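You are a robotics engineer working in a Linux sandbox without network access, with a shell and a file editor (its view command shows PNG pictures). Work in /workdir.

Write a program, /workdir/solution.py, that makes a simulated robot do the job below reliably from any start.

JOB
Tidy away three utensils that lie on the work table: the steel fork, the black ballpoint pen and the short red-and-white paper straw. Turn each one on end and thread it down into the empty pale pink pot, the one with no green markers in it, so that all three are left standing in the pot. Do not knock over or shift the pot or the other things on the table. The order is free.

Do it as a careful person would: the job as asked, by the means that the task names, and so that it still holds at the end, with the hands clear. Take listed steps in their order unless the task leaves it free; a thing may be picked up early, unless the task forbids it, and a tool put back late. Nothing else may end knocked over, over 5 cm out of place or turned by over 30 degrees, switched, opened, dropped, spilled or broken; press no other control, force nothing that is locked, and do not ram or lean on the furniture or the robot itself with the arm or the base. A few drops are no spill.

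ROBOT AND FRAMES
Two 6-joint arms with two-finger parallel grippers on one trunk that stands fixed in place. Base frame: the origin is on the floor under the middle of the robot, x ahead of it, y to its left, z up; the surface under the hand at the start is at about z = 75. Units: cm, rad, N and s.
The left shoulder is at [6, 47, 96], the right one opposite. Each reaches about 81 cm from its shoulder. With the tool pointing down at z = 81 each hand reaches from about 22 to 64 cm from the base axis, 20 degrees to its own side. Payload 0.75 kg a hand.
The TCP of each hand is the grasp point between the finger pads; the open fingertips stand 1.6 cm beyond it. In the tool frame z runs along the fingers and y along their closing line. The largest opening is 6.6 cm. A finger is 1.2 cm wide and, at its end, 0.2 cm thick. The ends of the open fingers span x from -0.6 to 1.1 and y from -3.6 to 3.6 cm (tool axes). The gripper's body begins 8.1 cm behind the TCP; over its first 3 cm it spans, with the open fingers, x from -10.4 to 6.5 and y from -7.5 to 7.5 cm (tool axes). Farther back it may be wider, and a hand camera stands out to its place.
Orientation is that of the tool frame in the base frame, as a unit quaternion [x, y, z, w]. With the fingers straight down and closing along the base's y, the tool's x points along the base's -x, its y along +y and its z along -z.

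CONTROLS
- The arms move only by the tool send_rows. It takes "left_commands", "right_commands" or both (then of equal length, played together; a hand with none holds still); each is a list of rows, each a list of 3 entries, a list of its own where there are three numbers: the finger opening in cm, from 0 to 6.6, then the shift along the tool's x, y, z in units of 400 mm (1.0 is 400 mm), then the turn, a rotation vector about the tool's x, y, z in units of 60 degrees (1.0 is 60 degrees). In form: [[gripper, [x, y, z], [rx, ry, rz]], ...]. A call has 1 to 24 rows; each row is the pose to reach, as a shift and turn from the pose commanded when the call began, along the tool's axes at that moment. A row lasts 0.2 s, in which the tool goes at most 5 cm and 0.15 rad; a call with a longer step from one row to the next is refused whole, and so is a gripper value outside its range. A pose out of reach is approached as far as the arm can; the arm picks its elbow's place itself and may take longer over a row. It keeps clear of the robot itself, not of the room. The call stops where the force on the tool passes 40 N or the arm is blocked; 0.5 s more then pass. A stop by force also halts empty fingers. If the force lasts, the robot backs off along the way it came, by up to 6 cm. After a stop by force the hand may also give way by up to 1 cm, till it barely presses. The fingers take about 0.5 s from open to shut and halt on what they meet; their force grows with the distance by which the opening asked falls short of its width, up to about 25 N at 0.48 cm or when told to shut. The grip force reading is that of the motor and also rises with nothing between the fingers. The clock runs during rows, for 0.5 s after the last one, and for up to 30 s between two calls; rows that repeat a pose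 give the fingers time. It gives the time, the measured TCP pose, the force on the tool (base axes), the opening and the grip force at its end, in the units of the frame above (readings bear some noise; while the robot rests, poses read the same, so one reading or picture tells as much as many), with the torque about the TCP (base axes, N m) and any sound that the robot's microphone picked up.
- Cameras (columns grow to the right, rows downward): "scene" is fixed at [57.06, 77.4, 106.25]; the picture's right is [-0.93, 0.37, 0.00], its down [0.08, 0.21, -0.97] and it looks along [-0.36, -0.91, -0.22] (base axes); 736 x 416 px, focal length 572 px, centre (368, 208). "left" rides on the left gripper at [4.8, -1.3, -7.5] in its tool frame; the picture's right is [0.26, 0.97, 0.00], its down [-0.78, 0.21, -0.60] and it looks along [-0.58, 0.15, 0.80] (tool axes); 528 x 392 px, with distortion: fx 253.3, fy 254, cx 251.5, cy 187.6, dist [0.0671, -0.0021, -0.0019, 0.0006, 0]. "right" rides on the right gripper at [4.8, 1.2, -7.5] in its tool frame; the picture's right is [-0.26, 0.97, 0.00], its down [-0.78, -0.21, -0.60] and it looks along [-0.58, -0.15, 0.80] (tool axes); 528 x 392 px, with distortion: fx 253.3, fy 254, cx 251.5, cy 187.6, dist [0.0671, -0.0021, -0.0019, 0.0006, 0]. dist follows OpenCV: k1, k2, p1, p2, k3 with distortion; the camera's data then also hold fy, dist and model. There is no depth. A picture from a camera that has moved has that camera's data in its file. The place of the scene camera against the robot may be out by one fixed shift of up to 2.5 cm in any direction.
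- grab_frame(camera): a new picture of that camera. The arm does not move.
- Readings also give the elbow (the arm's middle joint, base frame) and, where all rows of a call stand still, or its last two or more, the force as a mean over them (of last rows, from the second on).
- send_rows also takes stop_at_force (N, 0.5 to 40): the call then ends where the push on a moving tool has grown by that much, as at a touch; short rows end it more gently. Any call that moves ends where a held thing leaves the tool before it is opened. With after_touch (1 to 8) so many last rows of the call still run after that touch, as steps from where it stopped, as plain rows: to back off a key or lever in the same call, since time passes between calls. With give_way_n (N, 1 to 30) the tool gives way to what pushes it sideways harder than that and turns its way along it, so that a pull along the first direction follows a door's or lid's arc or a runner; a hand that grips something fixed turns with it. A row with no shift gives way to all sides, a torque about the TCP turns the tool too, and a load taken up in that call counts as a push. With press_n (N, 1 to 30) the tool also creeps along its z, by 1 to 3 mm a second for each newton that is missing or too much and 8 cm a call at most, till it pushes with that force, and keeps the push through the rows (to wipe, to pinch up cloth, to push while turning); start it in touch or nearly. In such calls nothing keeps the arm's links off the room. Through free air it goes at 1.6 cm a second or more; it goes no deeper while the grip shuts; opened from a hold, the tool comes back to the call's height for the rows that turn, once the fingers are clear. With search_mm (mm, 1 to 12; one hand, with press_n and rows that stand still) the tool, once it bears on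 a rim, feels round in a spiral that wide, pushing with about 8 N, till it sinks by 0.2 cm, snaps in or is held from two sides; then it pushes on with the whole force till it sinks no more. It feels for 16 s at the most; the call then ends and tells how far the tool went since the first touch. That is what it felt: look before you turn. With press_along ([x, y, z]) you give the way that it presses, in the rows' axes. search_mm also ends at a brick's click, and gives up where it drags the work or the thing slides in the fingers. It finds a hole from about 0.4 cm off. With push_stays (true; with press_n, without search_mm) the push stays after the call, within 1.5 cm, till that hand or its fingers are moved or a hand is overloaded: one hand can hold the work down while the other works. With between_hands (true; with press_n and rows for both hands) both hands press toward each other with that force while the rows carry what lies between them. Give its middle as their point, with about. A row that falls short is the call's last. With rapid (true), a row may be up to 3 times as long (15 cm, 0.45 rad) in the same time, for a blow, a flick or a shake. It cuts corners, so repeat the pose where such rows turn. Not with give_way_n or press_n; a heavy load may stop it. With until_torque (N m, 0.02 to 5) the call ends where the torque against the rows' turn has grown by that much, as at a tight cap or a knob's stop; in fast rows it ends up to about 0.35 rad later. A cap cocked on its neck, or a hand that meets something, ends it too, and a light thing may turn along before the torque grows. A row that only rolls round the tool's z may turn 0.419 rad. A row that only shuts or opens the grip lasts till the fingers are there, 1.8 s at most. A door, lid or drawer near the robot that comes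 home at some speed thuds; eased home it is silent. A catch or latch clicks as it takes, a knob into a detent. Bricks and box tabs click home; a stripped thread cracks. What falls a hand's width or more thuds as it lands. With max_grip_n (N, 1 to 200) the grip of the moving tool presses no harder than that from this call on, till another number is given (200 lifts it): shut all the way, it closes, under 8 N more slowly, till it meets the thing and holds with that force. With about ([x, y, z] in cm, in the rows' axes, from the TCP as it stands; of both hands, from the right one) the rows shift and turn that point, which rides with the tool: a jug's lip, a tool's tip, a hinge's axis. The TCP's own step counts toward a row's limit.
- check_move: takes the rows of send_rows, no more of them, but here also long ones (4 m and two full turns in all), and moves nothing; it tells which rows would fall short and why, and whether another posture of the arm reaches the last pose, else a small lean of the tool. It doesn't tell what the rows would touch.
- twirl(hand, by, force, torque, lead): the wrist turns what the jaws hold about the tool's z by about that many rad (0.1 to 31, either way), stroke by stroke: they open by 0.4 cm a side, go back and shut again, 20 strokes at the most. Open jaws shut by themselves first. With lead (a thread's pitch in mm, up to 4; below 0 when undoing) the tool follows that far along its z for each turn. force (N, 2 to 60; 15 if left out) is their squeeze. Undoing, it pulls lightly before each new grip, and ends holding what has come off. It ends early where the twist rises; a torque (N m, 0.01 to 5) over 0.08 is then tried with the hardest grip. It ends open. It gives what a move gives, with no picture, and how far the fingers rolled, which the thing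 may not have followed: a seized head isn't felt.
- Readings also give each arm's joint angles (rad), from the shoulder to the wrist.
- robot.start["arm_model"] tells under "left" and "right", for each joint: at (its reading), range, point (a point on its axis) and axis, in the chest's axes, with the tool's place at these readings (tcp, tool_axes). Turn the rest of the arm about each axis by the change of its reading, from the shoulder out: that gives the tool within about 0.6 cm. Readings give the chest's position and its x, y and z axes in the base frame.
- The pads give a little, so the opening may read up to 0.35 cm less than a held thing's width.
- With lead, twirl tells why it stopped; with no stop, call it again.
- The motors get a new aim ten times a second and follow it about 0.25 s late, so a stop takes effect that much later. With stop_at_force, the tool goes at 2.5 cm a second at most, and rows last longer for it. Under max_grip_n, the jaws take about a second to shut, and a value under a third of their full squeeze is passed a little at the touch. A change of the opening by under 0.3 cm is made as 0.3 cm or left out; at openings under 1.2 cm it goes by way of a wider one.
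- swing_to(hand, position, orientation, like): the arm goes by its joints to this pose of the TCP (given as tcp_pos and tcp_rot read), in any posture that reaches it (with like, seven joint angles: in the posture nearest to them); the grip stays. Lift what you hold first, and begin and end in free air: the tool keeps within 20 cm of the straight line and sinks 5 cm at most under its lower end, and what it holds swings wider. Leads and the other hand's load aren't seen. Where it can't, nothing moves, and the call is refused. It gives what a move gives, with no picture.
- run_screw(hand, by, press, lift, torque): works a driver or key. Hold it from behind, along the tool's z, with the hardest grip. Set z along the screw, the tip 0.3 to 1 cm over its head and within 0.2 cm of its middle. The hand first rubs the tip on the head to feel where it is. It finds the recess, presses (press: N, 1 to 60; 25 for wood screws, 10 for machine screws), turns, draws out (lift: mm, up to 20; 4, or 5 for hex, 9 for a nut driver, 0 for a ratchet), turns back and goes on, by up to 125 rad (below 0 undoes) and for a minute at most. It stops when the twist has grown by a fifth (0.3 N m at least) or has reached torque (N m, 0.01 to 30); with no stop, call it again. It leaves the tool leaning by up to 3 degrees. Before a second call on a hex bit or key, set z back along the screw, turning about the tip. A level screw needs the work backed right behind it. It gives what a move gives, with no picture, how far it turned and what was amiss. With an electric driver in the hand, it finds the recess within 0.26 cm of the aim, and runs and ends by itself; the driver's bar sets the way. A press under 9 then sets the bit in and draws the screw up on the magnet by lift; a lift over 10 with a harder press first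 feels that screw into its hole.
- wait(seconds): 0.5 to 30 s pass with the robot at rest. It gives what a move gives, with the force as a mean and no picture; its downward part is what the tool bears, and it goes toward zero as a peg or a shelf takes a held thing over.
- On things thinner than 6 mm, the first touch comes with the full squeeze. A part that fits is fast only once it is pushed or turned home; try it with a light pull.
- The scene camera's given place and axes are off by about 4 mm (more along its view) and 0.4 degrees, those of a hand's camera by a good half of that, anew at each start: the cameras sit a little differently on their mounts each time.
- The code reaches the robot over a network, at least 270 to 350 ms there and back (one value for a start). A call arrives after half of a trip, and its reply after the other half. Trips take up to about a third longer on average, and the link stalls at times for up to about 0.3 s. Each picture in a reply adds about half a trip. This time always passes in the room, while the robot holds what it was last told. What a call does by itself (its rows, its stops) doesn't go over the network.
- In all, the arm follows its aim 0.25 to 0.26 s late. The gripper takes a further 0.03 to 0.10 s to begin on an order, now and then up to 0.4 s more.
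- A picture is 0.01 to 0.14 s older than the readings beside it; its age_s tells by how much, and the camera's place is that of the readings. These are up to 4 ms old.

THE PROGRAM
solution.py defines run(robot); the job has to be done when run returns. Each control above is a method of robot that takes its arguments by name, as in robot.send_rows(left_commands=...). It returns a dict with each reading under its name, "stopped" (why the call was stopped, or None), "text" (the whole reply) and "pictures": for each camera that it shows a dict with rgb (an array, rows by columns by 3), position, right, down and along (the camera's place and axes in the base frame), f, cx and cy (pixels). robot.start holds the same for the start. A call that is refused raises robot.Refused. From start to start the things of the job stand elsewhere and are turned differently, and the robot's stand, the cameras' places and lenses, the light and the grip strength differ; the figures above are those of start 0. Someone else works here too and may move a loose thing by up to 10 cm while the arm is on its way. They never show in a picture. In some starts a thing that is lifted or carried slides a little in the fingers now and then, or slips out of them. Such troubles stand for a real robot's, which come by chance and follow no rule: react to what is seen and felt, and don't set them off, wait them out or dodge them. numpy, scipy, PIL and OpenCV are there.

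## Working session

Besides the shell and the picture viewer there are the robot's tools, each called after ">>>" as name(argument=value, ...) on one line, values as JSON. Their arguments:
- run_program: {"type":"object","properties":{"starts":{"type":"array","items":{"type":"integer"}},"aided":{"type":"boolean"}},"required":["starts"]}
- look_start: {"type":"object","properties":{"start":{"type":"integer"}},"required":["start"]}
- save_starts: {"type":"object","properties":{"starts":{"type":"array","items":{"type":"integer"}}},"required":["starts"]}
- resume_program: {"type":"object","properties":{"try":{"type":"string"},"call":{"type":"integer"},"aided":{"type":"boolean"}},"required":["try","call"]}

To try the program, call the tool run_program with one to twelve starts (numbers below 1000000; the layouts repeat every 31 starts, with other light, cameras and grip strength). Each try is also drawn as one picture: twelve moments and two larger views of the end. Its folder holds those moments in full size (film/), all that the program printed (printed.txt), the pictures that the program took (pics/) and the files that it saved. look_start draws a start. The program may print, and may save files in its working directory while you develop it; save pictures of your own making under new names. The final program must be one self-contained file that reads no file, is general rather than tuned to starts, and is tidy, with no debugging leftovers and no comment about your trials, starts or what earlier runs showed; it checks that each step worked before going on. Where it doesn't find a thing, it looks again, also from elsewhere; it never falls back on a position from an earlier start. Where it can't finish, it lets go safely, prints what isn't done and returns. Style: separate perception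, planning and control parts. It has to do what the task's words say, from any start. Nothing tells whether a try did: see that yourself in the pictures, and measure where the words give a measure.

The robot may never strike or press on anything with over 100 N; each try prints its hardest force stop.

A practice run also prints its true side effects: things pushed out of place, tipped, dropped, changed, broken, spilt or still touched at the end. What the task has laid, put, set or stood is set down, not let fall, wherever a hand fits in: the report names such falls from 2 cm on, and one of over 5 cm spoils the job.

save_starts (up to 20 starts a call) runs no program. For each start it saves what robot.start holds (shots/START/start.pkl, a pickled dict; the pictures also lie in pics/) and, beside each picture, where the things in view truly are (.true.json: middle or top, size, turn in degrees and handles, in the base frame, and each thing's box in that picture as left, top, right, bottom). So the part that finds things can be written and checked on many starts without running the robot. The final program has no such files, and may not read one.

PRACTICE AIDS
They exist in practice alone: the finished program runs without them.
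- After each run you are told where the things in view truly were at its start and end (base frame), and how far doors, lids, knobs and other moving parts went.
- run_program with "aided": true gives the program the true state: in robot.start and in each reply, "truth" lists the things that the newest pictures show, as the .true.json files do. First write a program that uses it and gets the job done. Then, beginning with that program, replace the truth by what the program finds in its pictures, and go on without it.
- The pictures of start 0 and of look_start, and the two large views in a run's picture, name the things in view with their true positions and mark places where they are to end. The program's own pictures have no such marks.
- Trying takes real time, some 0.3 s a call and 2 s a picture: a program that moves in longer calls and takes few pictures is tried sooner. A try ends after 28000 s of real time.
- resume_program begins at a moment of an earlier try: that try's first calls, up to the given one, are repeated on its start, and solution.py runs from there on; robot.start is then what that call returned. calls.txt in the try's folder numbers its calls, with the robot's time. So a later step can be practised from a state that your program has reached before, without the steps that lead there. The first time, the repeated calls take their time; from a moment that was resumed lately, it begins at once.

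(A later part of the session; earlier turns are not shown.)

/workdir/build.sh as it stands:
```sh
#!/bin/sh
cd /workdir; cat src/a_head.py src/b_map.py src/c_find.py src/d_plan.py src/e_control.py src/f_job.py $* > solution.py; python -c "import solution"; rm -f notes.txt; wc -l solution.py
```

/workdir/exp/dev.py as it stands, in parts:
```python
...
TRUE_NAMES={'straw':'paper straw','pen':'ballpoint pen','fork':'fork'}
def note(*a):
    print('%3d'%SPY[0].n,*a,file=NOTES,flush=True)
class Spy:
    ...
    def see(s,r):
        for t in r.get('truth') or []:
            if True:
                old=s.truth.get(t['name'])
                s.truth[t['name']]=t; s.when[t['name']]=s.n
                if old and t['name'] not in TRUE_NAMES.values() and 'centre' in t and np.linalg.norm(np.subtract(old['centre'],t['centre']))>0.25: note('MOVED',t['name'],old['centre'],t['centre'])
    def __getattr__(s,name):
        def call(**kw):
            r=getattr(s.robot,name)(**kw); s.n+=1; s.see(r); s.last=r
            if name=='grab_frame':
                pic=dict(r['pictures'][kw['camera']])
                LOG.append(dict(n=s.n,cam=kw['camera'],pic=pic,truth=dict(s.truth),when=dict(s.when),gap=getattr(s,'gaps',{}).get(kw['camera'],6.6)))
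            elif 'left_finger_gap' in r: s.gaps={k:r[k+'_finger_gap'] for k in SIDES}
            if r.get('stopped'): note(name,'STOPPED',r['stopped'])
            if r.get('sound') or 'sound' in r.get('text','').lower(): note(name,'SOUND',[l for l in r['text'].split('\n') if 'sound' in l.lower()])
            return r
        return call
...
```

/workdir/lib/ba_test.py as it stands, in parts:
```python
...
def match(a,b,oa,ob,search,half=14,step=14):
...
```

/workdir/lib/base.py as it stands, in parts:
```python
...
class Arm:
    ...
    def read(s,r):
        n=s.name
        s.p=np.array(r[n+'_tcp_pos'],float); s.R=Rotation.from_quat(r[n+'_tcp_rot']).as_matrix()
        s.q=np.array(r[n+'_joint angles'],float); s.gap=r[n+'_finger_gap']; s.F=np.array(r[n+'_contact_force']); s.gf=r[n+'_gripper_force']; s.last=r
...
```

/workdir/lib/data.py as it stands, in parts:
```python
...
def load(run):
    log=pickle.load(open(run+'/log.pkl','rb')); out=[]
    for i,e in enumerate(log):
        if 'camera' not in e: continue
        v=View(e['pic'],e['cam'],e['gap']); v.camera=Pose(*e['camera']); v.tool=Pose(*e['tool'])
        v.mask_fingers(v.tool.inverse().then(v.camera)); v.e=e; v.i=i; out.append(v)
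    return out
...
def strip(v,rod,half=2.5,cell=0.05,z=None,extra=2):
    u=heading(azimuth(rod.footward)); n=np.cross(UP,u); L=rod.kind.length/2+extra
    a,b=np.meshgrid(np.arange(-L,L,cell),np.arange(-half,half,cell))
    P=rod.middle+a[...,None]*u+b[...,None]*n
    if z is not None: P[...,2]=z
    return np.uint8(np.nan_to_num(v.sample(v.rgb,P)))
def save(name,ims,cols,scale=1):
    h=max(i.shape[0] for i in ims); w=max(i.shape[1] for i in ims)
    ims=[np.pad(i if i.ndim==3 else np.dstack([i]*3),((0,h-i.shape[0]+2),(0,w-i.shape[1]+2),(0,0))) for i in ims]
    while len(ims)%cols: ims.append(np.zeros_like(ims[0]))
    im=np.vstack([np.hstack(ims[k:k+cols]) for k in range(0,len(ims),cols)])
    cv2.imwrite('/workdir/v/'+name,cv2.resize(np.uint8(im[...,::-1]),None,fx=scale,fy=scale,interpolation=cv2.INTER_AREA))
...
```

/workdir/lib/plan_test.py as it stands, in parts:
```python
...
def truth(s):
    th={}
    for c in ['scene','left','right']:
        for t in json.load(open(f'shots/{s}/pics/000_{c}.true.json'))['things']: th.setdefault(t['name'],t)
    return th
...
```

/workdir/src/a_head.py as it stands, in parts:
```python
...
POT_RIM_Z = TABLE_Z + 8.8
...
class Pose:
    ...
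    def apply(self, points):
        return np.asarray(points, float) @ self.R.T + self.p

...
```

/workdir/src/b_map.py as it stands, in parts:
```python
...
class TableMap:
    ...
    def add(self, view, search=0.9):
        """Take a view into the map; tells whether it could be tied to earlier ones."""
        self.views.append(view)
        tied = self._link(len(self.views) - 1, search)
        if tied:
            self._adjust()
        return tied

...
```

```bash
cd /workdir && python - <<'E'
p='exp/dev.py'; s=open(p).read()
s=s.replace("    def __getattr__(s,name):","""                if old and t['name'] in TRUE_NAMES.values() and max(old['centre'][2],t['centre'][2])<77 and np.linalg.norm(np.subtract(old['centre'],t['centre']))>1.0: note('MOVED',t['name'],old['centre'],t['centre'],old.get('yaw'),t.get('yaw'))
    def __getattr__(s,name):""")
s=s.replace("s.truth[t['name']]=t; s.when[t['name']]=s.n\n","s.truth[t['name']]=t; s.when[t['name']]=s.n\n                if t['name'] not in ('fork','ballpoint pen','paper straw','pen pot','instruction card','record card','used glove','jigger','scent strip'): continue\n")
open(p,'w').write(s)
E
cat > lib/summ.py <<'E'
import sys,glob,re,os
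for d in sorted(glob.glob('/workdir/runs/%s_*'%sys.argv[1]),key=lambda d:int(d.split('start')[1])):
    n=int(d.split('start')[1]); print('==',os.path.basename(d),'layout',n%31,'|',' / '.join(l.strip() for l in open(d+'/printed.txt')))
    if not os.path.exists(d+'/notes.txt'): continue
    L=open(d+'/notes.txt').read().split('\n'); out=[]
    for l in L:
        if 'grasp' in l: out.append('\n   '+re.sub(r'\s+',' ',l))
        elif 'presence' in l: out.append('p'+l.split()[-1])
        elif 'touch' in l: out.append('z'+re.findall(r'[-\d.]+',l.split('miss')[1])[2])
        elif 'closed' in l: out.append('g'+l.split()[-1])
        elif 'carry' in l and 'tilt' in l:
            m=re.search(r'tilt (\S+) pred (\S+) foot z (\S+) pred (\S+)',l); out.append('t%s/%s'%(m[1],m[2])+('(%+.1f)'%(float(m[3])-float(m[4]))))
        elif 'insert' in l: out.append('ins'+l.split()[-1])
        elif re.match(r'\s*\d+\s+pot ',l): out.append('P'+(re.findall(r'\[([\d.]*)',l)[0] or '-'))
        elif 'standing' in l: out.append('S'+l.split()[2][0]+l.split()[3])
        elif re.match(r'\s*\d+\s+lying',l): out.append('L'+l.split()[2][0]+(re.findall(r'\[([\d.]*)',l)[0] or '-'))
        elif 'MOVED' in l or 'STOPPED' in l or 'SOUND' in l or ' lay ' in l: out.append('<<'+re.sub(r'\s+',' ',l)+'>>')
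    print('  ',' '.join(out))
E
./build.sh exp/dev.py
```

```text
1672 solution.py
```

>>> run_program(starts=[62,63,64,65,66,67,68,69,70,71,72,73], aided=true)

```text
start 62: the simulator could not run this start; take another

start 63: the program ran to its end; ended at 2960 s after 1254 calls; force stops 0; side effects: card under was pushed out of place; fork was dropped, not set down; picture: runs/011_start63/film.png
truly, at the start (base frame, cm): fork middle [45.1, -3.5, 75.8], turned 0.0 degrees; pot top [34.0, 10.4, 75.7], turned 180.0 degrees; ballpoint pen middle [30.9, 38.4, 75.4], turned -63.0 degrees; paper straw middle [58.0, 12.3, 75.6], turned 174.0 degrees; pen pot middle [34.0, 10.4, 79.4], turned 180.0 degrees; record card middle [54.8, 1.4, 75.1], turned -88.0 degrees; used glove middle [54.1, 29.8, 76.4]; scent menu middle [57.0, 29.7, 75.1], turned -88.0 degrees; instruction card middle [58.5, 16.3, 75.2], turned -90.0 degrees; scent menu middle [59.0, 17.0, 75.1], turned -91.0 degrees; metal sheet middle [58.3, 22.4, 75.0], turned -89.0 degrees; jigger middle [67.3, -0.3, 79.3], turned -90.0 degrees; ink pad middle [51.0, 57.5, 75.8], turned -90.0 degrees
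truly, at the end (base frame, cm): fork middle [29.5, 29.1, 75.7], turned -71.0 degrees; pot top [34.0, 10.4, 75.7], turned 180.0 degrees; ballpoint pen middle [34.7, 38.0, 75.4], turned -71.0 degrees; paper straw middle [64.5, 7.4, 75.6], turned 160.0 degrees; ink pad middle [51.0, 57.5, 75.8], turned -90.0 degrees; rubber stamp middle [44.5, 68.5, 78.9], turned -90.0 degrees; dial middle [47.0, 77.5, 79.8], turned to 0.0 degrees (shut 0.0, open 355.0); metal sheet middle [57.9, -58.8, 75.1], turned -93.0 degrees; kitchen timer middle [47.0, 77.5, 76.7], turned -90.0 degrees
truly, parts that move: dial turns from 0 (shut) to 355 (open) degrees: 0 at the start, 0 to 0 on the way, 0 at the end; spray button slides from 0 (shut) to 4 (open) mm: -0 at the start, -0 to -0 on the way, -0 at the end
straw: no way into the pot was found
straw: no way into the pot was found
straw: no way into the pot was found
straw: no way into the pot was found
straw: no way into the pot was found
pen: no way into the pot was found
pen: no way into the pot was found
pen: no way into the pot was found
pen: no way into the pot was found
pen: no way into the pot was found
fork: no way into the pot was found
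backing off: it is not between the fingers
fork: the right arm was stopped: stopped in row 10 (right hand): the held thing left the tool; the commanded pose is now the measured one
straw: no way into the pot was found
straw: no way into the pot was found
straw: no way into the pot was found
straw: no way into the pot was found
straw: no way into the pot was found
pen: no way into the pot was found
pen: no way into the pot was found
pen: no way into the pot was found
pen: no way into the pot was found
pen: no way into the pot was found
Not seen standing in the pot: straw, pen.

start 64: the simulator could not run this start; take another

start 65: the simulator could not run this start; take another

start 66: the simulator could not run this start; take another

start 67: the simulator could not run this start; take another

start 68: the simulator could not run this start; take another

start 69: the simulator could not run this start; take another

start 70: the simulator could not run this start; take another

start 71: the simulator could not run this start; take another

start 72: the program ran to its end; ended at 3628 s after 1599 calls; force stops 0; side effects: none; picture: runs/011_start72/film.png
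truly, at the start (base frame, cm): fork middle [25.9, -37.9, 75.8], turned -45.0 degrees; pot top [22.8, -23.3, 75.7], turned -6.0 degrees; ballpoint pen middle [39.2, 5.1, 75.4], turned 17.0 degrees; paper straw middle [50.9, -35.2, 75.6], turned -107.0 degrees; pen pot middle [22.8, -23.3, 79.4], turned -6.0 degrees; record card middle [36.2, -41.3, 75.1], turned -133.0 degrees; jigger middle [43.9, -51.3, 79.3], turned -135.0 degrees; spray button middle [27.0, -68.5, 85.4], slid to -0.0 (shut 0.0, open 0.4); spray head middle [27.0, -68.5, 80.1], turned -95.0 degrees; instruction card middle [49.3, -33.3, 75.2], turned -135.0 degrees; wipe sachet middle [40.7, -59.5, 75.1], turned 127.0 degrees; scent menu middle [50.2, -33.2, 75.1], turned -136.0 degrees; crumpled tissue middle [48.6, -56.0, 76.3]; spray bottle middle [27.0, -68.5, 79.0], turned -95.0 degrees; scent strip middle [54.7, -41.8, 75.2], turned 50.0 degrees; used glove middle [55.8, -20.7, 76.4]
truly, at the end (base frame, cm): fork middle [37.7, -8.4, 75.7], turned -48.0 degrees; pot top [22.8, -23.3, 75.7], turned -6.0 degrees; ballpoint pen middle [39.2, 10.1, 75.4], turned 24.0 degrees; paper straw middle [47.2, -35.1, 75.6], turned -103.0 degrees; spray button middle [27.0, -68.5, 85.4], slid to -0.0 (shut 0.0, open 0.4); spray head middle [27.0, -68.5, 80.1], turned -95.0 degrees; jigger middle [43.9, -51.3, 79.3], turned -135.0 degrees; spray bottle middle [27.0, -68.5, 79.0], turned -95.0 degrees; record card middle [36.7, -40.9, 75.1], turned -133.0 degrees; wipe sachet middle [40.7, -59.5, 75.1], turned 127.0 degrees; crumpled tissue middle [48.6, -56.0, 76.3]; pen pot middle [22.8, -23.3, 79.4], turned -6.0 degrees; dish with the vanilla bean strip middle [50.0, -66.0, 76.5], turned -135.0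 degrees; instruction card middle [49.3, -33.3, 75.2], turned -134.0 degrees; scent menu middle [50.1, -33.1, 75.1], turned -135.0 degrees; scent strip middle [16.6, -80.0, 78.3], turned -165.0 degrees
truly, parts that move: spray button slides from 0 (shut) to 4 (open) mm: -0 at the start, -0 to -0 on the way, -0 at the end
straw: no way into the pot was found
straw: no way into the pot was found
straw: no way into the pot was found
straw: no way into the pot was found
straw: no way into the pot was found
pen: no way into the pot was found
pen: no way into the pot was found
pen: no way into the pot was found
pen: no way into the pot was found
pen: no way into the pot was found
fork: it seems to have been moved
fork: no way into the pot was found
fork: no way into the pot was found
fork: no way into the pot was found
straw: no way into the pot was found
straw: no way into the pot was found
straw: no way into the pot was found
straw: no way into the pot was found
straw: no way into the pot was found
pen: no way into the pot was found
pen: no way into the pot was found
pen: it is not between the fingers
pen: it is not between the fingers
pen: no way into the pot was found
fork: no way into the pot was found
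fork: no way into the pot was found
fork: no way into the pot was found
fork: no way into the pot was found
fork: no way into the pot was found
Not seen standing in the pot: straw, pen, fork.

start 73: the simulator could not run this start; take another
```

```bash
cd /workdir && ls runs | grep 011; ls -la runs/011_start63 | head; sed -n 1,45p runs/011_start63/notes.txt; df -h . | tail -1; free -g; nproc; cat lib/data.py
```

```text
011_start62
011_start63
011_start64
011_start65
011_start66
011_start67
011_start68
011_start69
011_start70
011_start71
011_start72
011_start73
total 171304
drwxr-xr-x  4 agent agent      4096 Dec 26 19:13 .
drwxr-xr-x 36 agent agent      4096 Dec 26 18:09 ..
-rw-r--r--  1 agent agent     28743 Jan  1  1970 calls.txt
drwxr-xr-x  2 agent agent      4096 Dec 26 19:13 film
-rw-r--r--  1 agent agent   1338363 Jan  1  1970 film.png
-rw-r--r--  1 agent agent 171671098 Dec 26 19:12 log.pkl
-rw-r--r--  1 agent agent     70448 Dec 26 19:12 notes.txt
drwxr-xr-x  2 agent agent     20480 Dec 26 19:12 pics
-rw-r--r--  1 agent agent       979 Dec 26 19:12 printed.txt
 11 MOVED scent strip [68.2, 14.1, 75.2] [72.7, 13.2, 75.0]
 12 MOVED scent strip [72.7, 13.2, 75.0] [68.2, 14.1, 75.2]
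 12 MOVED scent strip [68.2, 14.1, 75.2] [72.7, 13.2, 75.0]
 13 MOVED scent strip [72.7, 13.2, 75.0] [68.2, 14.1, 75.2]
 13 MOVED scent strip [68.2, 14.1, 75.2] [72.7, 13.2, 75.0]
 14 MOVED scent strip [72.7, 13.2, 75.0] [68.2, 14.1, 75.2]
 14 MOVED scent strip [68.2, 14.1, 75.2] [72.7, 13.2, 75.0]
 15 MOVED scent strip [72.7, 13.2, 75.0] [68.2, 14.1, 75.2]
 17 MOVED scent strip [68.2, 14.1, 75.2] [72.7, 13.2, 75.0]
 18 MOVED scent strip [72.7, 13.2, 75.0] [68.2, 14.1, 75.2]
 18 MOVED scent strip [68.2, 14.1, 75.2] [72.7, 13.2, 75.0]
 19 MOVED scent strip [72.7, 13.2, 75.0] [68.2, 14.1, 75.2]
 19 MOVED scent strip [68.2, 14.1, 75.2] [72.7, 13.2, 75.0]
 28 MOVED scent strip [72.7, 13.2, 75.0] [68.2, 14.1, 75.2]
 29 MOVED scent strip [68.2, 14.1, 75.2] [68.3, -39.9, 78.3]
 29 MOVED scent strip [68.3, -39.9, 78.3] [71.2, -40.3, 77.9]
 29 MOVED scent strip [71.2, -40.3, 77.9] [72.5, -40.5, 78.0]
 30 MOVED scent strip [72.5, -40.5, 78.0] [68.3, -39.9, 78.3]
 30 MOVED scent strip [68.3, -39.9, 78.3] [71.2, -40.3, 77.9]
 30 MOVED scent strip [71.2, -40.3, 77.9] [72.5, -40.5, 78.0]
 30 MOVED scent strip [72.5, -40.5, 78.0] [73.9, -37.7, 75.5]
 31 MOVED scent strip [73.9, -37.7, 75.5] [68.3, -39.9, 78.3]
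 31 MOVED scent strip [68.3, -39.9, 78.3] [71.2, -40.3, 77.9]
 31 MOVED scent strip [71.2, -40.3, 77.9] [72.5, -40.5, 78.0]
 31 MOVED scent strip [72.5, -40.5, 78.0] [73.9, -37.7, 75.5]
 35 MOVED scent strip [73.9, -37.7, 75.5] [71.2, -40.3, 77.9]
 35 MOVED scent strip [71.2, -40.3, 77.9] [72.5, -40.5, 78.0]
 35   lying straw [0.93 0.93 0.81] [57.48 12.29] [58.0, 12.3, 75.6]
 35   lying pen [0.78 0.77 0.68] [30.49 38.45] [30.9, 38.4, 75.4]
 35   lying fork [0.79 0.49 0.49] [44.88 -3.64] [45.1, -3.5, 75.8]
 35   pot [0.99 0.53 0.48] [33.71 10.25] [34.0, 10.4, 79.4]
 37 MOVED scent strip [72.5, -40.5, 78.0] [68.2, 14.1, 75.2]
 37 MOVED scent strip [68.2, 14.1, 75.2] [72.7, 13.2, 75.0]
 38 MOVED scent strip [72.7, 13.2, 75.0] [68.2, 14.1, 75.2]
 38 MOVED scent strip [68.2, 14.1, 75.2] [72.7, 13.2, 75.0]
 38   pot [1.] [33.76 10.32] [34.0, 10.4, 79.4]
 39 MOVED scent strip [72.7, 13.2, 75.0] [68.2, 14.1, 75.2]
 39 MOVED scent strip [68.2, 14.1, 75.2] [72.7, 13.2, 75.0]
 40 MOVED scent strip [72.7, 13.2, 75.0] [68.2, 14.1, 75.2]
 40 MOVED scent strip [68.2, 14.1, 75.2] [72.7, 13.2, 75.0]
 40   lying straw [1.08 1.08 0.42] [57.73 12.21] [58.0, 12.3, 75.6]
 40 grasp straw left lean 40 cost 3.9
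 41 MOVED scent strip [72.7, 13.2, 75.0] [68.2, 14.1, 75.2]
 41 MOVED scent strip [68.2, 14.1, 75.2] [72.7, 13.2, 75.0]
 42 MOVED scent strip [72.7, 13.2, 75.0] [68.2, 14.1, 75.2]
/dev/vda        252G  3.3G   78G   5% /
               total        used        free      shared  buff/cache   available
Mem:               3           0           3           0           0           3
Swap:              0           0           0
2
import pickle,glob,os,sys,time
for f in ('a_head','b_map'): exec(open(f'/workdir/src/{f}.py').read())
if os.path.exists('/workdir/src/c_find.py'): exec(open('/workdir/src/c_find.py').read())
import warnings; warnings.simplefilter('ignore')
np.set_printoptions(suppress=True,precision=2,linewidth=170)
TN={'straw':'paper straw','pen':'ballpoint pen','fork':'fork'}
def load(run):
    log=pickle.load(open(run+'/log.pkl','rb')); out=[]
    for i,e in enumerate(log):
        if 'camera' not in e: continue
        v=View(e['pic'],e['cam'],e['gap']); v.camera=Pose(*e['camera']); v.tool=Pose(*e['tool'])
        v.mask_fingers(v.tool.inverse().then(v.camera)); v.e=e; v.i=i; out.append(v)
    return out
def true_rod(v,k):
    t=v.e['truth'].get(TN[k.name])
    if t is None: return None
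    c=np.array(t['centre'],float); u=heading(rad(t['yaw'])); c[2]=t['foot_top_z'][0]+k.rise(0)
    return Rod(k,c+u*k.length/2,c-u*k.length/2)
def strip(v,rod,half=2.5,cell=0.05,z=None,extra=2):
    u=heading(azimuth(rod.footward)); n=np.cross(UP,u); L=rod.kind.length/2+extra
    a,b=np.meshgrid(np.arange(-L,L,cell),np.arange(-half,half,cell))
    P=rod.middle+a[...,None]*u+b[...,None]*n
    if z is not None: P[...,2]=z
    return np.uint8(np.nan_to_num(v.sample(v.rgb,P)))
def save(name,ims,cols,scale=1):
    h=max(i.shape[0] for i in ims); w=max(i.shape[1] for i in ims)
    ims=[np.pad(i if i.ndim==3 else np.dstack([i]*3),((0,h-i.shape[0]+2),(0,w-i.shape[1]+2),(0,0))) for i in ims]
    while len(ims)%cols: ims.append(np.zeros_like(ims[0]))
    im=np.vstack([np.hstack(ims[k:k+cols]) for k in range(0,len(ims),cols)])
    cv2.imwrite('/workdir/v/'+name,cv2.resize(np.uint8(im[...,::-1]),None,fx=scale,fy=scale,interpolation=cv2.INTER_AREA))
RUNS=sorted(glob.glob('/workdir/runs/00[89]_*'))
import json
def start_truth(s):
    th={}
    for c in ['scene','left','right']:
        for t in json.load(open(f'/workdir/shots/{s%31}/pics/000_{c}.true.json'))['things']: th.setdefault(t['name'],t)
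    return th
def talls(th):
    f=th['fork']; R=rot_z(rad(f['yaw']))[:2,:2]
    return {n:(R@(np.array(c)-[45.1,-8.5])+f['centre'][:2],r,h) for n,c,r,h in (('jigger',(67.3,-5.2),2.0,83.5),('glass',(74.1,24.6),4.25,91.4),('spray',(67.5,-29.4),1.6,85.6))}
```

```bash
cd /workdir && grep -v "scent strip" runs/011_start63/notes.txt | sed -n 1,40p; ls runs/011_start62; cat > lib/t15.py <<'E'
exec(open('/workdir/lib/data.py').read())
ims=[]
for run in ('011_start63','011_start72'):
    log=pickle.load(open(f'/workdir/runs/{run}/log.pkl','rb'))
    keep=[];seen=set()
    for i,e in enumerate(log):
        if e.get('tag')=='carry':
            foot=Pose(*e['tool']).apply(e['cargo'][0])
            if abs(foot[2]-POT_RIM_Z-1)<0.6 and e['kind'] not in seen:
                seen.add(e['kind']); keep+=[log[i-1],e]
    pickle.dump(keep,open(f'/workdir/runs/{run}/mouth.pkl','wb'))
    ims+=[e['pic']['rgb'] for e in keep]
save('a.png',ims,4,0.8)
E
python lib/t15.py
```

```text
 35   lying straw [0.93 0.93 0.81] [57.48 12.29] [58.0, 12.3, 75.6]
 35   lying pen [0.78 0.77 0.68] [30.49 38.45] [30.9, 38.4, 75.4]
 35   lying fork [0.79 0.49 0.49] [44.88 -3.64] [45.1, -3.5, 75.8]
 35   pot [0.99 0.53 0.48] [33.71 10.25] [34.0, 10.4, 79.4]
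 38   pot [1.] [33.76 10.32] [34.0, 10.4, 79.4]
 40   lying straw [1.08 1.08 0.42] [57.73 12.21] [58.0, 12.3, 75.6]
 40 grasp straw left lean 40 cost 3.9
 43   presence 1.13
 58   touch [-0.04 -0.15  0.02 -0.25 -0.02  0.01 -0.01 -0.02 -0.01  0.01 -0.01 -0.02 -0.02] ease [ 0.19 -0.13  0.18] miss [ 0.65 -0.66  0.29]
 59   closed 0.68
 61    carry gap 0.68 true-pred(tool) [-0.43 -0.16  0.76] tilt 17 pred -2 foot z 78.3 pred 79.2
 64    carry gap 0.65 true-pred(tool) [ 0.2  -0.15  0.71] tilt 67 pred 65 foot z 85.6 pred 86.4
 64   pot [0.98 0.36] [33.79 10.32] [34.0, 10.4, 79.4]
 64   insert turn -0 lean 34 cost 1.7
 66    carry gap 0.65 true-pred(tool) [ 0.11 -0.13  0.81] tilt 76 pred 74 foot z 84.0 pred 84.7
 66   pot [] None [34.0, 10.4, 79.4]
 69    carry gap 0.65 true-pred(tool) [ 0.17 -0.11  0.78] tilt 67 pred 65 foot z 85.4 pred 86.2
 69   pot [0.97] [33.75 10.31] [34.0, 10.4, 79.4]
 69   insert turn -0 lean 34 cost 1.7
 71    carry gap 0.65 true-pred(tool) [ 0.2  -0.12  0.81] tilt 76 pred 74 foot z 84.1 pred 84.9
 71   pot [] None [34.0, 10.4, 79.4]
 74    carry gap 0.68 true-pred(tool) [ 0.17 -0.13  0.77] tilt 67 pred 65 foot z 85.5 pred 86.3
 74   pot [0.96 0.36] [33.77 10.31] [34.0, 10.4, 79.4]
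 74   insert turn -0 lean 34 cost 1.7
 76    carry gap 0.68 true-pred(tool) [ 0.18 -0.16  0.79] tilt 76 pred 74 foot z 84.0 pred 84.7
 76   pot [] None [34.0, 10.4, 79.4]
 79    carry gap 0.68 true-pred(tool) [ 0.18 -0.09  0.77] tilt 67 pred 65 foot z 85.4 pred 86.2
 79   pot [0.97] [33.72 10.3 ] [34.0, 10.4, 79.4]
 79   insert turn -0 lean 34 cost 1.7
 82    carry gap 0.68 true-pred(tool) [ 0.15 -0.12  0.81] tilt 76 pred 74 foot z 83.9 pred 84.6
 82   pot [] None [34.0, 10.4, 79.4]
 85 lay [53.88 12.69 76.87]
 98   touch [-0.02 -0.01  0.   -0.02  0.   -0.01  0.   -0.07] ease [ 0.12 -0.19  0.14] miss [ 0.44 -0.29  0.62]
 99    carry gap 0.68 true-pred(tool) [-0.41 -0.08  0.76] tilt 1 pred -1 foot z 75.3 pred 76.1
103   lying straw [1.09 1.09] [57.81 12.12] [58.1, 12.2, 75.6]
103 grasp straw left lean 35 cost 4.1
106   presence 1.06
119   touch [-0.19 -0.03 -0.21 -0.15 -0.02  0.01  0.   -0.02  0.   -0.01 -0.  ] ease [ 0.28 -0.23  0.19] miss [ 0.88 -0.54  0.39]
120   closed 0.65
122    carry gap 0.65 true-pred(tool) [-0.56 -0.12  0.74] tilt 1 pred -2 foot z 78.4 pred 79.2
notes.txt
pics
printed.txt
solution.py
```

View /workdir/v/a.png

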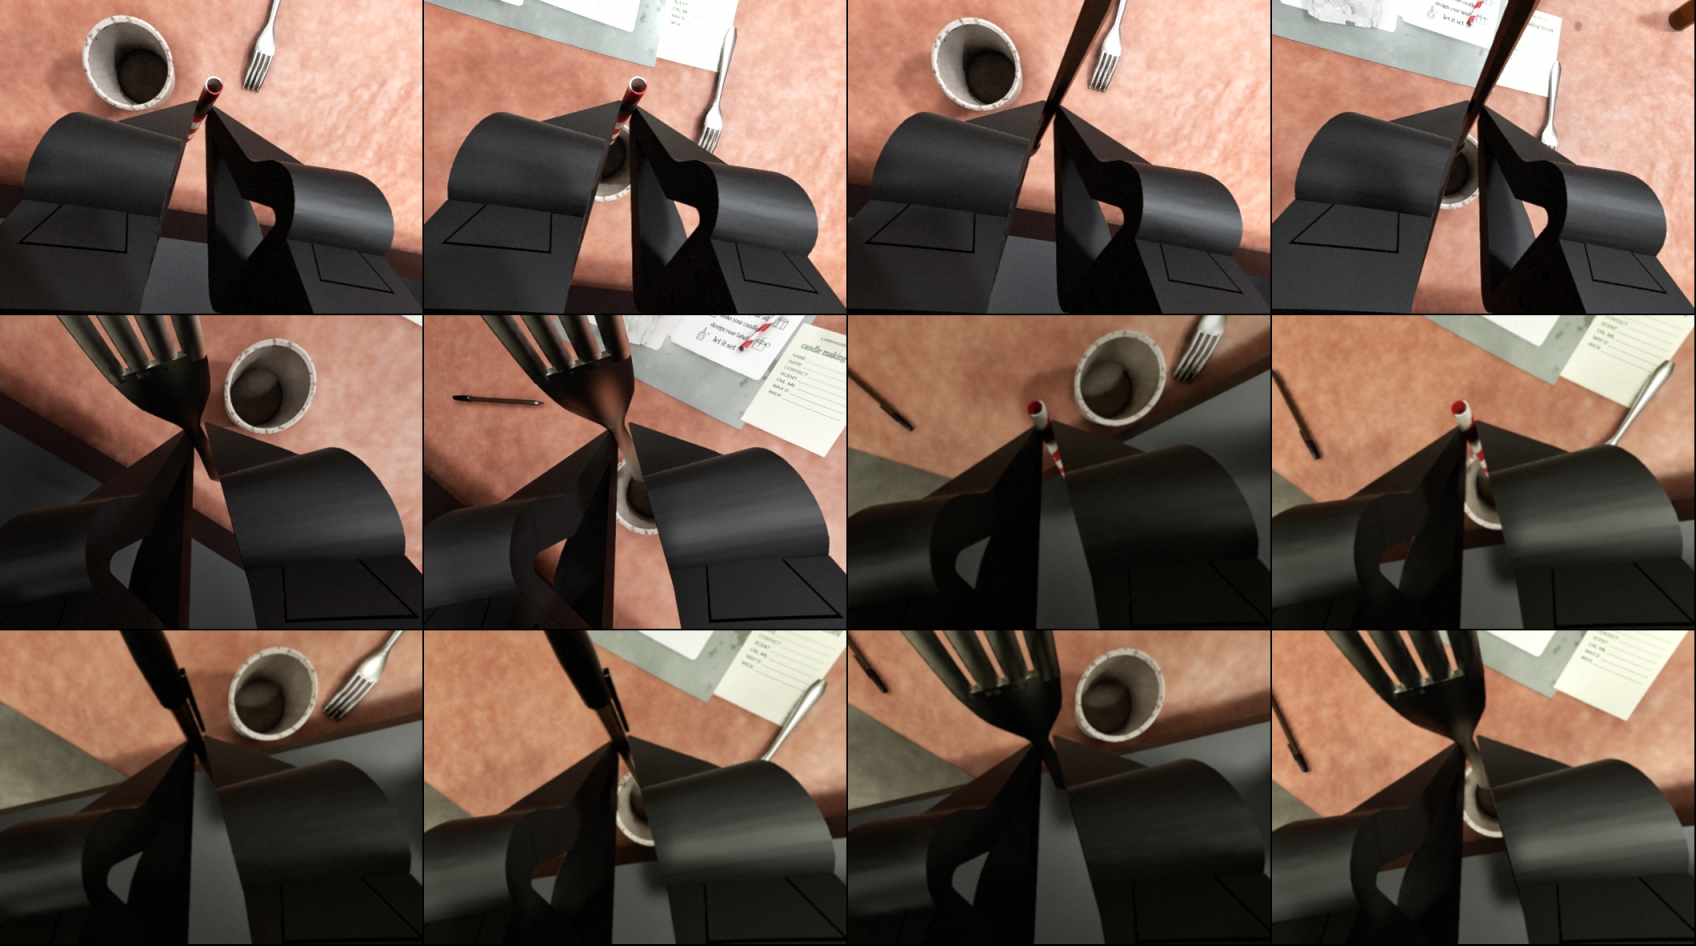

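```bash
cd /workdir && for d in runs/011_*; do echo "== $d $(wc -l < $d/notes.txt)"; grep -E "MOVED|STOPPED|SOUND" $d/notes.txt | grep -v "scent strip" | head -5; done; echo; for d in runs/011_*; do grep -A1 -E "touch" $d/notes.txt | grep -B1 "closed" | grep -v '^--' | paste - - | sed -E 's/ +/ /g' | awk -v d=$d '{print substr(d,15),$0}' | head -4; done | cut -c1-210
```

```text
== runs/011_start62 395
== runs/011_start63 1129
266 MOVED instruction card [60.8, 14.4, 75.2] [61.1, 14.3, 75.2]
628 MOVED record card [54.8, 1.4, 75.1] [54.7, 1.9, 75.1]
688 send_rows STOPPED stopped in row 10 (right hand): the held thing left the tool; the commanded pose is now the measured one
== runs/011_start64 406
 60 MOVED instruction card [58.9, 11.1, 75.2] [59.3, 10.1, 75.2]
 60 MOVED used glove [54.5, 24.6, 76.4] [54.6, 23.6, 76.4]
== runs/011_start65 773
107 MOVED paper straw [54.2, 15.8, 75.6] [54.6, 14.7, 75.7] -151.0 -173.0
== runs/011_start66 510
 52 MOVED paper straw [60.7, 12.2, 75.6] [63.3, 11.9, 75.7] 64.0 103.0
118 send_rows STOPPED stopped in row 5 (left hand): the held thing left the tool; the commanded pose is now the measured one
202 MOVED instruction card [60.5, 9.8, 75.2] [61.1, 9.3, 75.2]
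== runs/011_start67 596
== runs/011_start68 422
== runs/011_start69 551
== runs/011_start70 1045
 60 MOVED instruction card [58.7, 6.5, 75.2] [58.5, 6.7, 75.2]
139 send_rows STOPPED stopped in row 24 (right hand): the held thing left the tool; the commanded pose is now the measured one
160 MOVED paper straw [36.8, 10.4, 75.8] [37.9, 11.2, 75.8] 133.0 108.0
357 MOVED paper straw [38.4, 11.4, 75.4] [39.7, 7.1, 75.4] 97.0 89.0
== runs/011_start71 1161
663 MOVED record card [54.8, -3.6, 75.1] [54.8, -3.3, 75.1]
697 MOVED fork [31.2, 11.3, 75.3] [30.4, 10.5, 75.3] -149.0 -147.0
697 send_rows STOPPED stopped in row 6 (left hand): the held thing left the tool; the commanded pose is now the measured one
733 send_rows STOPPED stopped in row 9 (left hand): the held thing left the tool; the commanded pose is now the measured one
== runs/011_start72 1574
628 MOVED record card [36.2, -41.3, 75.1] [36.6, -40.9, 75.1]
646 MOVED fork [33.9, -14.0, 75.7] [36.2, -8.9, 75.7] -45.0 -46.0
899 MOVED instruction card [50.3, -33.4, 75.2] [51.1, -33.6, 75.2]
899 MOVED used glove [56.6, -20.5, 76.4] [57.4, -20.8, 76.4]
942 MOVED paper straw [49.9, -35.5, 75.6] [48.8, -35.3, 75.6] -100.0 -100.0
== runs/011_start73 1094
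118 MOVED instruction card [65.0, 15.2, 75.2] [65.7, 15.2, 75.2]
118 MOVED used glove [60.2, 28.8, 76.4] [61.0, 28.9, 76.4]
177 MOVED instruction card [66.6, 14.6, 75.2] [67.0, 14.6, 75.2]
221 MOVED instruction card [67.8, 14.1, 75.2] [66.7, 13.9, 75.2]
221 MOVED used glove [61.9, 28.1, 76.4] [61.6, 28.2, 76.4]

62 343 touch [-0.19 -0.15 -0.09 -0.16 -0.05 -0.01 0. 0. ] ease [-0.02 -0.08 0.05] miss [ 0.31 -0.12 -0.12]	344 closed 0.67
62 397 touch [-0.08 -0.19 -0.1 -0.15 -0.15 -0.04 -0. ] ease [-0.1 -0.13 0.12] miss [ 0.35 -0.33 -0.07]	398 closed 0.76
63 346 touch [-0.13 -0.17 -0.02 -0.02] ease [-0.14 0.1 0.11] miss [-0.36 0.23 0.17]	347 closed 0.68
63 400 touch [-0.18 -0.16 -0.11 0. -0.01] ease [-0.07 0.02 0.09] miss [-0.15 -0. 0.1 ]	401 closed 0.78
63 454 touch [-0.2 -0.06 -0.14 -0.01 -0.01 0. ] ease [-0.02 0.04 0.05] miss [ 0.05 -0.12 0.08]	455 closed 0.78
63 509 touch [-0.16 -0.2 -0.01 -0.01] ease [-0.15 0.06 0.12] miss [-0.22 0.16 0.16]	510 closed 0.78
65 361 touch [-0.23 -0.13 -0.24 -0.06 -0.04 0. ] ease [-0.13 -0.03 0.02] miss [-0.26 -0.05 -0.23]	362 closed 0.68
66 365 touch [-0.13 -0.21 -0.17 -0.09 -0.14 -0.12 0. -0.01] ease [ 0.1 -0.03 0.04] miss [ 0.64 -0.29 0.07]	366 closed 0.67
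66 425 touch [-0.19 -0.05 -0.26 -0.05 -0.15 -0.02 -0.01] ease [ 0.18 -0.01 0.08] miss [ 0.57 -0.28 0.15]	426 closed 0.75
66 481 touch [-0.16 -0.21 -0.11 -0.03 -0.01] ease [ 0.14 -0.05 0.08] miss [ 0.5 -0.45 0.15]	482 closed 0.75
66 536 touch [-0.23 -0.11 -0.14 -0.14 -0. -0.01] ease [0.09 0.05 0.08] miss [ 0.52 -0.27 0.19]	537 closed 0.75
68 223 touch [-0.03 -0.08 -0.13 -0.03 -0. ] ease [-0.12 0.05 0.07] miss [-0.26 0.15 -0.15]	224 closed 0.67
68 277 touch [-0.14 -0.25 -0.03 -0.2 0. 0. ] ease [-0.09 0.09 0.1 ] miss [-0.12 0.26 -0.18]	278 closed 0.74
68 334 touch [-0.14 -0.2 -0.09 0. -0.01] ease [-0.08 0.02 0.04] miss [-0.16 0.32 -0.22]	335 closed 0.74
68 393 touch [-0.2 -0.08 -0.05 0. ] ease [-0.01 0.03 0.01] miss [-0. 0.21 -0.18]	394 closed 0.74
72 332 touch [-0.3 -0.07 -0.35 -0.02 -0.01] ease [0.1 0.05 0.08] miss [-0.08 -0.04 -0.1 ]	333 closed 0.67
72 393 touch [ 0.06 -0.05 -0.28 -0.03 -0.2 -0.19 -0.12 -0.16 0. -0.01] ease [0.08 0.1 0.1 ] miss [-0.08 0.59 -0.14]	394 closed 0.74
72 452 touch [-0.14 0.03 -0.15 -0.01 -0.27 -0.15 -0.07 -0.01 -0.01] ease [0.11 0.17 0.1 ] miss [ 0.07 0.44 -0.29]	453 closed 0.74
72 516 touch [-0.08 0.05 -0.09 -0.08 -0.15 -0.13 -0.23 0. 0.01] ease [0.1 0.04 0.08] miss [-0.02 0.3 -0.17]	517 closed 0.74
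73 648 touch [-0.36 -0.04 -0.22 -0.04 -0.35 -0.02 0. ] ease [0.08 0.21 0.02] miss [ 0. 0.14 -0.45]	649 closed 0.76
73 701 touch [-0.01 -0.24 -0.27 -0.07 0.02 -0.15 -0.12 -0.09 0. ] ease [0.16 0.16 0.08] miss [ 0.43 0.33 -0.26]	702 closed 0.8
73 723 touch [-0.28 -0.17 -0.14 -0.13 -0.1 0. ] ease [0.21 0.19 0.12] miss [ 0.15 0.12 -0.1 ]	724 closed 0.0
```

```bash
cd /workdir && cat > lib/t16.py <<'E'
import glob,re,numpy as np,collections
C=collections.Counter(); Z=collections.defaultdict(list); ex=[]
for f in sorted(glob.glob('/workdir/runs/011_*/notes.txt')):
    L=open(f).read().split('\n'); kind=None
    for i,l in enumerate(L):
        if 'grasp' in l: kind=l.split()[2]; lay=False; lean=l.split()[5]
        if ' lay ' in l: lay=True
        if 'touch' in l and not lay:
            a=[np.array(x.split(),float) for x in re.findall(r'\[([^\]]*)\]',l)]
            st=a[0]; z=a[2][2]-a[1][2]
            g=[x for x in L[i+1:i+30] if 'closed' in x]; g=float(g[0].split()[-1]) if g else -1
            Z[f[-12:-10]].append('%s%.2f%s'%(kind[0],z,'' if g>0.3 else '!'))
            run=0
            for k,s in enumerate(st):
                if s>-0.0525: run+=1
                else:
                    if run: 
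                        C[run]+=1
                        if run>=2: ex.append((f[-12:-10],kind,st,round(z,2)))
                    run=0
            if g<0.3: print('FAIL',f[-12:-10],l[:150])
print(C)
for e in ex: print(e)
for k,v in Z.items(): print(k,' '.join(v))
E
python lib/t16.py
```

```text
FAIL 68  53   touch [-0.13 -0.31 -0.02 -0.2  -0.01 -0.01] ease [ 0.3  -0.44  0.5 ] miss [ 0.35 -0.52  0.45]
FAIL 68 187   touch [-0.03 -0.16  0.06 -0.34 -0.26 -0.1  -0.03  0.02] ease [ 0.19 -0.33  0.38] miss [ 0.31 -0.74  0.24]
FAIL 71 696   touch [-0.1  -0.17 -0.06 -0.16 -0.13  0.   -0.   -0.   -0.  ] ease [-0.2  -0.12  0.09] miss [ 0.24 -0.49 -0.01]
FAIL 72 1236   touch [-0.13 -0.02 -0.17 -0.15  0.02 -0.02] ease [0.14 0.19 0.18] miss [0.3  0.52 0.36]
FAIL 72 1253   touch [-0.3  -0.15 -0.03  0.01] ease [0.01 0.35 0.27] miss [-0.03  0.6   0.5 ]
FAIL 73 723   touch [-0.28 -0.17 -0.14 -0.13 -0.1   0.  ] ease [0.21 0.19 0.12] miss [ 0.15  0.12 -0.1 ]
Counter({1: 51, 2: 4, 4: 1})
('63', 'straw', array([ 0.02, -0.22, -0.02,  0.02, -0.17, -0.07, -0.01,  0.  , -0.01]), np.float64(0.1))
('66', 'straw', array([-0.11, -0.12, -0.11,  0.07, -0.05, -0.26,  0.01, -0.02, -0.01,
        0.  , -0.01,  0.  , -0.01]), np.float64(0.34))
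('70', 'straw', array([ 0.07, -0.01, -0.05, -0.03, -0.1 , -0.62,  0.  ,  0.02, -0.01,
        0.01]), np.float64(-0.06))
('71', 'straw', array([-0.19, -0.01, -0.27, -0.04, -0.05, -0.06, -0.01, -0.02, -0.01]), np.float64(0.0))
('72', 'pen', array([ 0.06, -0.05, -0.28, -0.03, -0.2 , -0.19, -0.12, -0.16,  0.  ,
       -0.01]), np.float64(-0.24))
62 s-0.10 s-0.19 s-0.29 s-0.08 s-0.03 p-0.17 p-0.19
63 s0.11 s0.20 s0.17 s0.16 s0.19 p0.06 p0.01 p0.03 p0.04 p0.09 f-0.26 f-0.27 s0.15 s0.16 s0.13 s0.15 s0.10 p0.02 p0.01 p0.02 p-0.01 p0.06
64 s0.15 s0.16 s0.24 s0.21
65 s0.04 s0.03 s-0.26 s-0.42 s-0.39 p-0.25 f-0.30
66 s0.10 s0.27 s0.21 s0.25 s0.34 p0.03 p0.07 p0.07 p0.11 p0.11
67 s-0.03 s-0.02 s-0.21 s-0.12
68 s-0.05! s-0.02 s-0.20 s-0.14! p-0.22 p-0.28 p-0.26 p-0.19
69 s0.32 s0.22 s0.21
70 s-0.06 s-0.18 s-0.28 s-0.21 s-0.25 p-0.20 p-0.08 p-0.12 p-0.08 p0.09 f-0.24
71 s0.15 s0.16 s0.00 s0.10 s0.15 p-0.05 p-0.03 p-0.05 p0.05 p-0.12 f-0.16 f-0.10! f-0.11
72 s-0.17 s-0.11 s-0.15 s-0.14 s0.01 p-0.18 p-0.24 p-0.39 p-0.25 p-0.21 f-0.18 f-0.27 f-0.25 f-0.18 s-0.09 s-0.09 s-0.06 s-0.09 s-0.05 p-0.22 p-0.03 p0.18! p0.23! p-0.33 f0.10 f-0.19 f-0.24 f-0.33 f-0.18
73 s0.30 s0.33 s0.23 s0.20 s0.21 p0.04 p0.05 p-0.06 p0.06 p-0.05 f-0.47 f-0.34 f-0.22!
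```

```bash
cd /workdir && cat > lib/t17.py <<'E'
import glob,re,numpy as np,collections,sys
for f in sorted(glob.glob('/workdir/runs/%s_*/notes.txt'%sys.argv[1])):
    L=open(f).read().split('\n'); out=[]
    for i,l in enumerate(L):
        if 'grasp' in l: kind=l.split()[2][0]+l.split()[3][0]+l.split()[5]; lay=False
        if ' lay ' in l: lay=True
        if 'touch' in l and not lay:
            a=[np.array(x.split(),float) for x in re.findall(r'\[([^\]]*)\]',l)]
            out.append('%s:%.2f/%.2f'%(kind,a[1][2],np.hypot(*a[1][:2])))
    print(f[-12:-10],' '.join(out[:12]))
E
python lib/t17.py 011; grep -v "scent strip" runs/011_start68/notes.txt | sed -n 6,14p; grep -v "scent strip" runs/011_start66/notes.txt | sed -n 6,16p;  grep -v "scent strip" runs/011_start66/notes.txt | grep -B12 -A8 STOPPED | cut -c1-170
```

```text
62 sl40:0.06/0.04 sl40:0.04/0.07 sl40:0.08/0.05 sl40:0.03/0.04 sl40:0.03/0.08 pl35:0.05/0.08 pl35:0.12/0.16
63 sl40:0.18/0.23 sl35:0.19/0.36 sl35:0.13/0.23 sl35:0.09/0.17 sl30:0.08/0.19 pl35:0.11/0.17 pl35:0.09/0.07 pl35:0.05/0.04 pl40:0.12/0.16 pl35:0.09/0.18 fr30:0.07/0.17 fr35:0.14/0.18
64 sl35:0.03/0.04 sl35:0.11/0.13 sl35:0.03/0.07 sl35:0.02/0.12
65 sl25:0.08/0.19 sl30:0.09/0.16 sl30:0.07/0.21 sl30:0.11/0.27 sl30:0.06/0.19 pl25:0.02/0.13 fr10:-0.02/0.18
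66 sl35:0.06/0.11 sl35:0.39/0.39 sl35:0.09/0.24 sl35:0.05/0.18 sl35:0.20/0.21 pl35:0.04/0.10 pl40:0.08/0.18 pl40:0.08/0.15 pl40:0.08/0.10 pl40:0.08/0.13
67 sl15:0.06/0.24 sl20:0.10/0.37 sl20:0.09/0.25 sl25:0.12/0.26
68 sl35:0.50/0.53 sl35:0.09/0.20 sl35:0.26/0.26 sl35:0.38/0.38 pl30:0.07/0.13 pl35:0.10/0.13 pl35:0.04/0.08 pl40:0.01/0.03
69 sl30:0.08/0.18 sl35:0.11/0.21 sl35:0.07/0.16
70 sr35:0.13/0.14 sr35:0.36/0.27 sr40:0.02/0.17 sr40:0.08/0.11 sr40:0.19/0.22 pl40:0.09/0.10 pl40:0.10/0.14 pl40:0.13/0.15 pl40:0.11/0.17 pl40:0.07/0.21 fr35:0.12/0.13
71 sl35:0.10/0.27 sl35:0.11/0.26 sl35:0.14/0.27 sl35:0.11/0.20 sl35:0.09/0.18 pl40:0.08/0.08 pl40:0.05/0.08 pl40:0.11/0.08 pl40:0.07/0.10 pl40:0.06/0.05 fr35:-0.01/0.14 fl25:0.09/0.23
72 sr35:0.09/0.12 sr35:0.06/0.07 sr35:0.08/0.09 sr35:0.04/0.25 sr35:0.12/0.10 pr35:0.08/0.11 pr35:0.10/0.13 pr35:0.10/0.20 pr35:0.08/0.11 pr35:0.10/0.07 fr-10:0.01/0.16 fr35:0.03/0.04
73 sl30:0.13/0.16 sl30:0.05/0.18 sl30:0.11/0.18 sl30:0.11/0.28 sl30:0.12/0.21 pl40:0.15/0.26 pl40:0.14/0.16 pl40:0.20/0.34 pl40:0.12/0.21 pl40:0.20/0.25 fr35:0.02/0.22 fr35:0.08/0.23
 41   lying straw [0.75 0.75] [53.34 -0.66] [53.1, -0.9, 75.6]
 41 grasp straw left lean 35 cost 3.6
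 45   presence 0.72
 53   touch [-0.13 -0.31 -0.02 -0.2  -0.01 -0.01] ease [ 0.3  -0.44  0.5 ] miss [ 0.35 -0.52  0.45]
 54   closed 0.03
 59   lying straw [0.65 0.65] [53.36 -0.63] [53.3, -1.0, 75.6]
 59 grasp straw left lean 35 cost 3.6
 64   presence 0.78
 75   touch [-0.09 -0.05 -0.23 -0.12 -0.01  0.    0.   -0.01 -0.01] ease [ 0.   -0.2   0.09] miss [ 0.11 -0.57  0.07]
 40   lying straw [1.03 1.03 0.4 ] [61.06 12.22] [60.4, 12.4, 75.6]
 40 grasp straw left lean 35 cost 13.9
 43   presence 1.00
 51   touch [-0.19 -0.01 -0.01 -0.02  0.    0.  ] ease [ 0.05 -0.1   0.06] miss [ 0.23 -0.24  0.16]
 52 MOVED paper straw [60.7, 12.2, 75.6] [63.3, 11.9, 75.7] 64.0 103.0
 52   closed 0.68
 54    carry gap 0.68 true-pred(tool) [ 0.17 -0.43  0.29] tilt 15 pred -1 foot z 78.0 pred 78.8
 57    carry gap 0.68 true-pred(tool) [-0.74 -0.43  0.67] tilt 62 pred 60 foot z 84.7 pred 85.9
 57   pot [0.98] [28.89  0.18] [28.4, 0.6, 79.4]
 57   insert turn -0 lean 39 cost 1.3
 61    carry gap 0.68 true-pred(tool) [-0.73 -0.46  0.48] tilt 76 pred 74 foot z 83.8 pred 84.8
 75   pot [0.99] [28.88  0.13] [28.4, 0.6, 79.4]
 75   insert turn -0 lean 39 cost 1.3
 77    carry gap 0.68 true-pred(tool) [-0.71 -0.48  0.5 ] tilt 75 pred 74 foot z 83.5 pred 84.5
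 77   pot [] None [28.4, 0.6, 79.4]
 80 lay [62.67 15.52 76.9 ]
 98   touch [-0.18 -0.17 -0.04  0.    0.    0.   -0.01 -0.08 -0.01 -0.01  0.    0.  ] ease [ 0.11 -0.11 -0.02] miss [ 0.67 -0.53  0.28]
 99    carry gap 0.67 true-pred(tool) [ 0.17 -0.4   0.26] tilt 0 pred -2 foot z 75.2 pred 76.1
103   lying straw [0.93 0.93 0.36] [64.09 11.58] [63.7, 11.7, 75.6]
103 grasp straw left lean 35 cost 6.5
106   presence 1.05
116   touch [-0.13 -0.11 -0.02  0.01 -0.01 -0.   -0.01 -0.01] ease [ 0.34 -0.19  0.39] miss [ 0.55 -0.28  0.66]
117   closed 0.59
118 send_rows STOPPED stopped in row 5 (left hand): the held thing left the tool; the commanded pose is now the measured one
123   lying straw [0.85 0.85] [65.38 11.24] [64.9, 11.9, 75.6]
123 grasp straw left lean 35 cost 6.0
126   presence 1.00
138   touch [-0.38  0.    0.   -0.01 -0.03 -0.01  0.    0.02  0.    0.  ] ease [ 0.16 -0.18  0.09] miss [ 0.5 -0.5  0.3]
139   closed 0.66
141    carry gap 0.66 true-pred(tool) [ 0.03 -0.16  0.09] tilt 49 pred -2 foot z 78.1 pred 78.9
144    carry gap 0.66 true-pred(tool) [-0.97 -0.4   0.61] tilt 71 pred 60 foot z 84.8 pred 86.1
144   pot [0.99] [28.88  0.21] [28.4, 0.6, 79.4]
```

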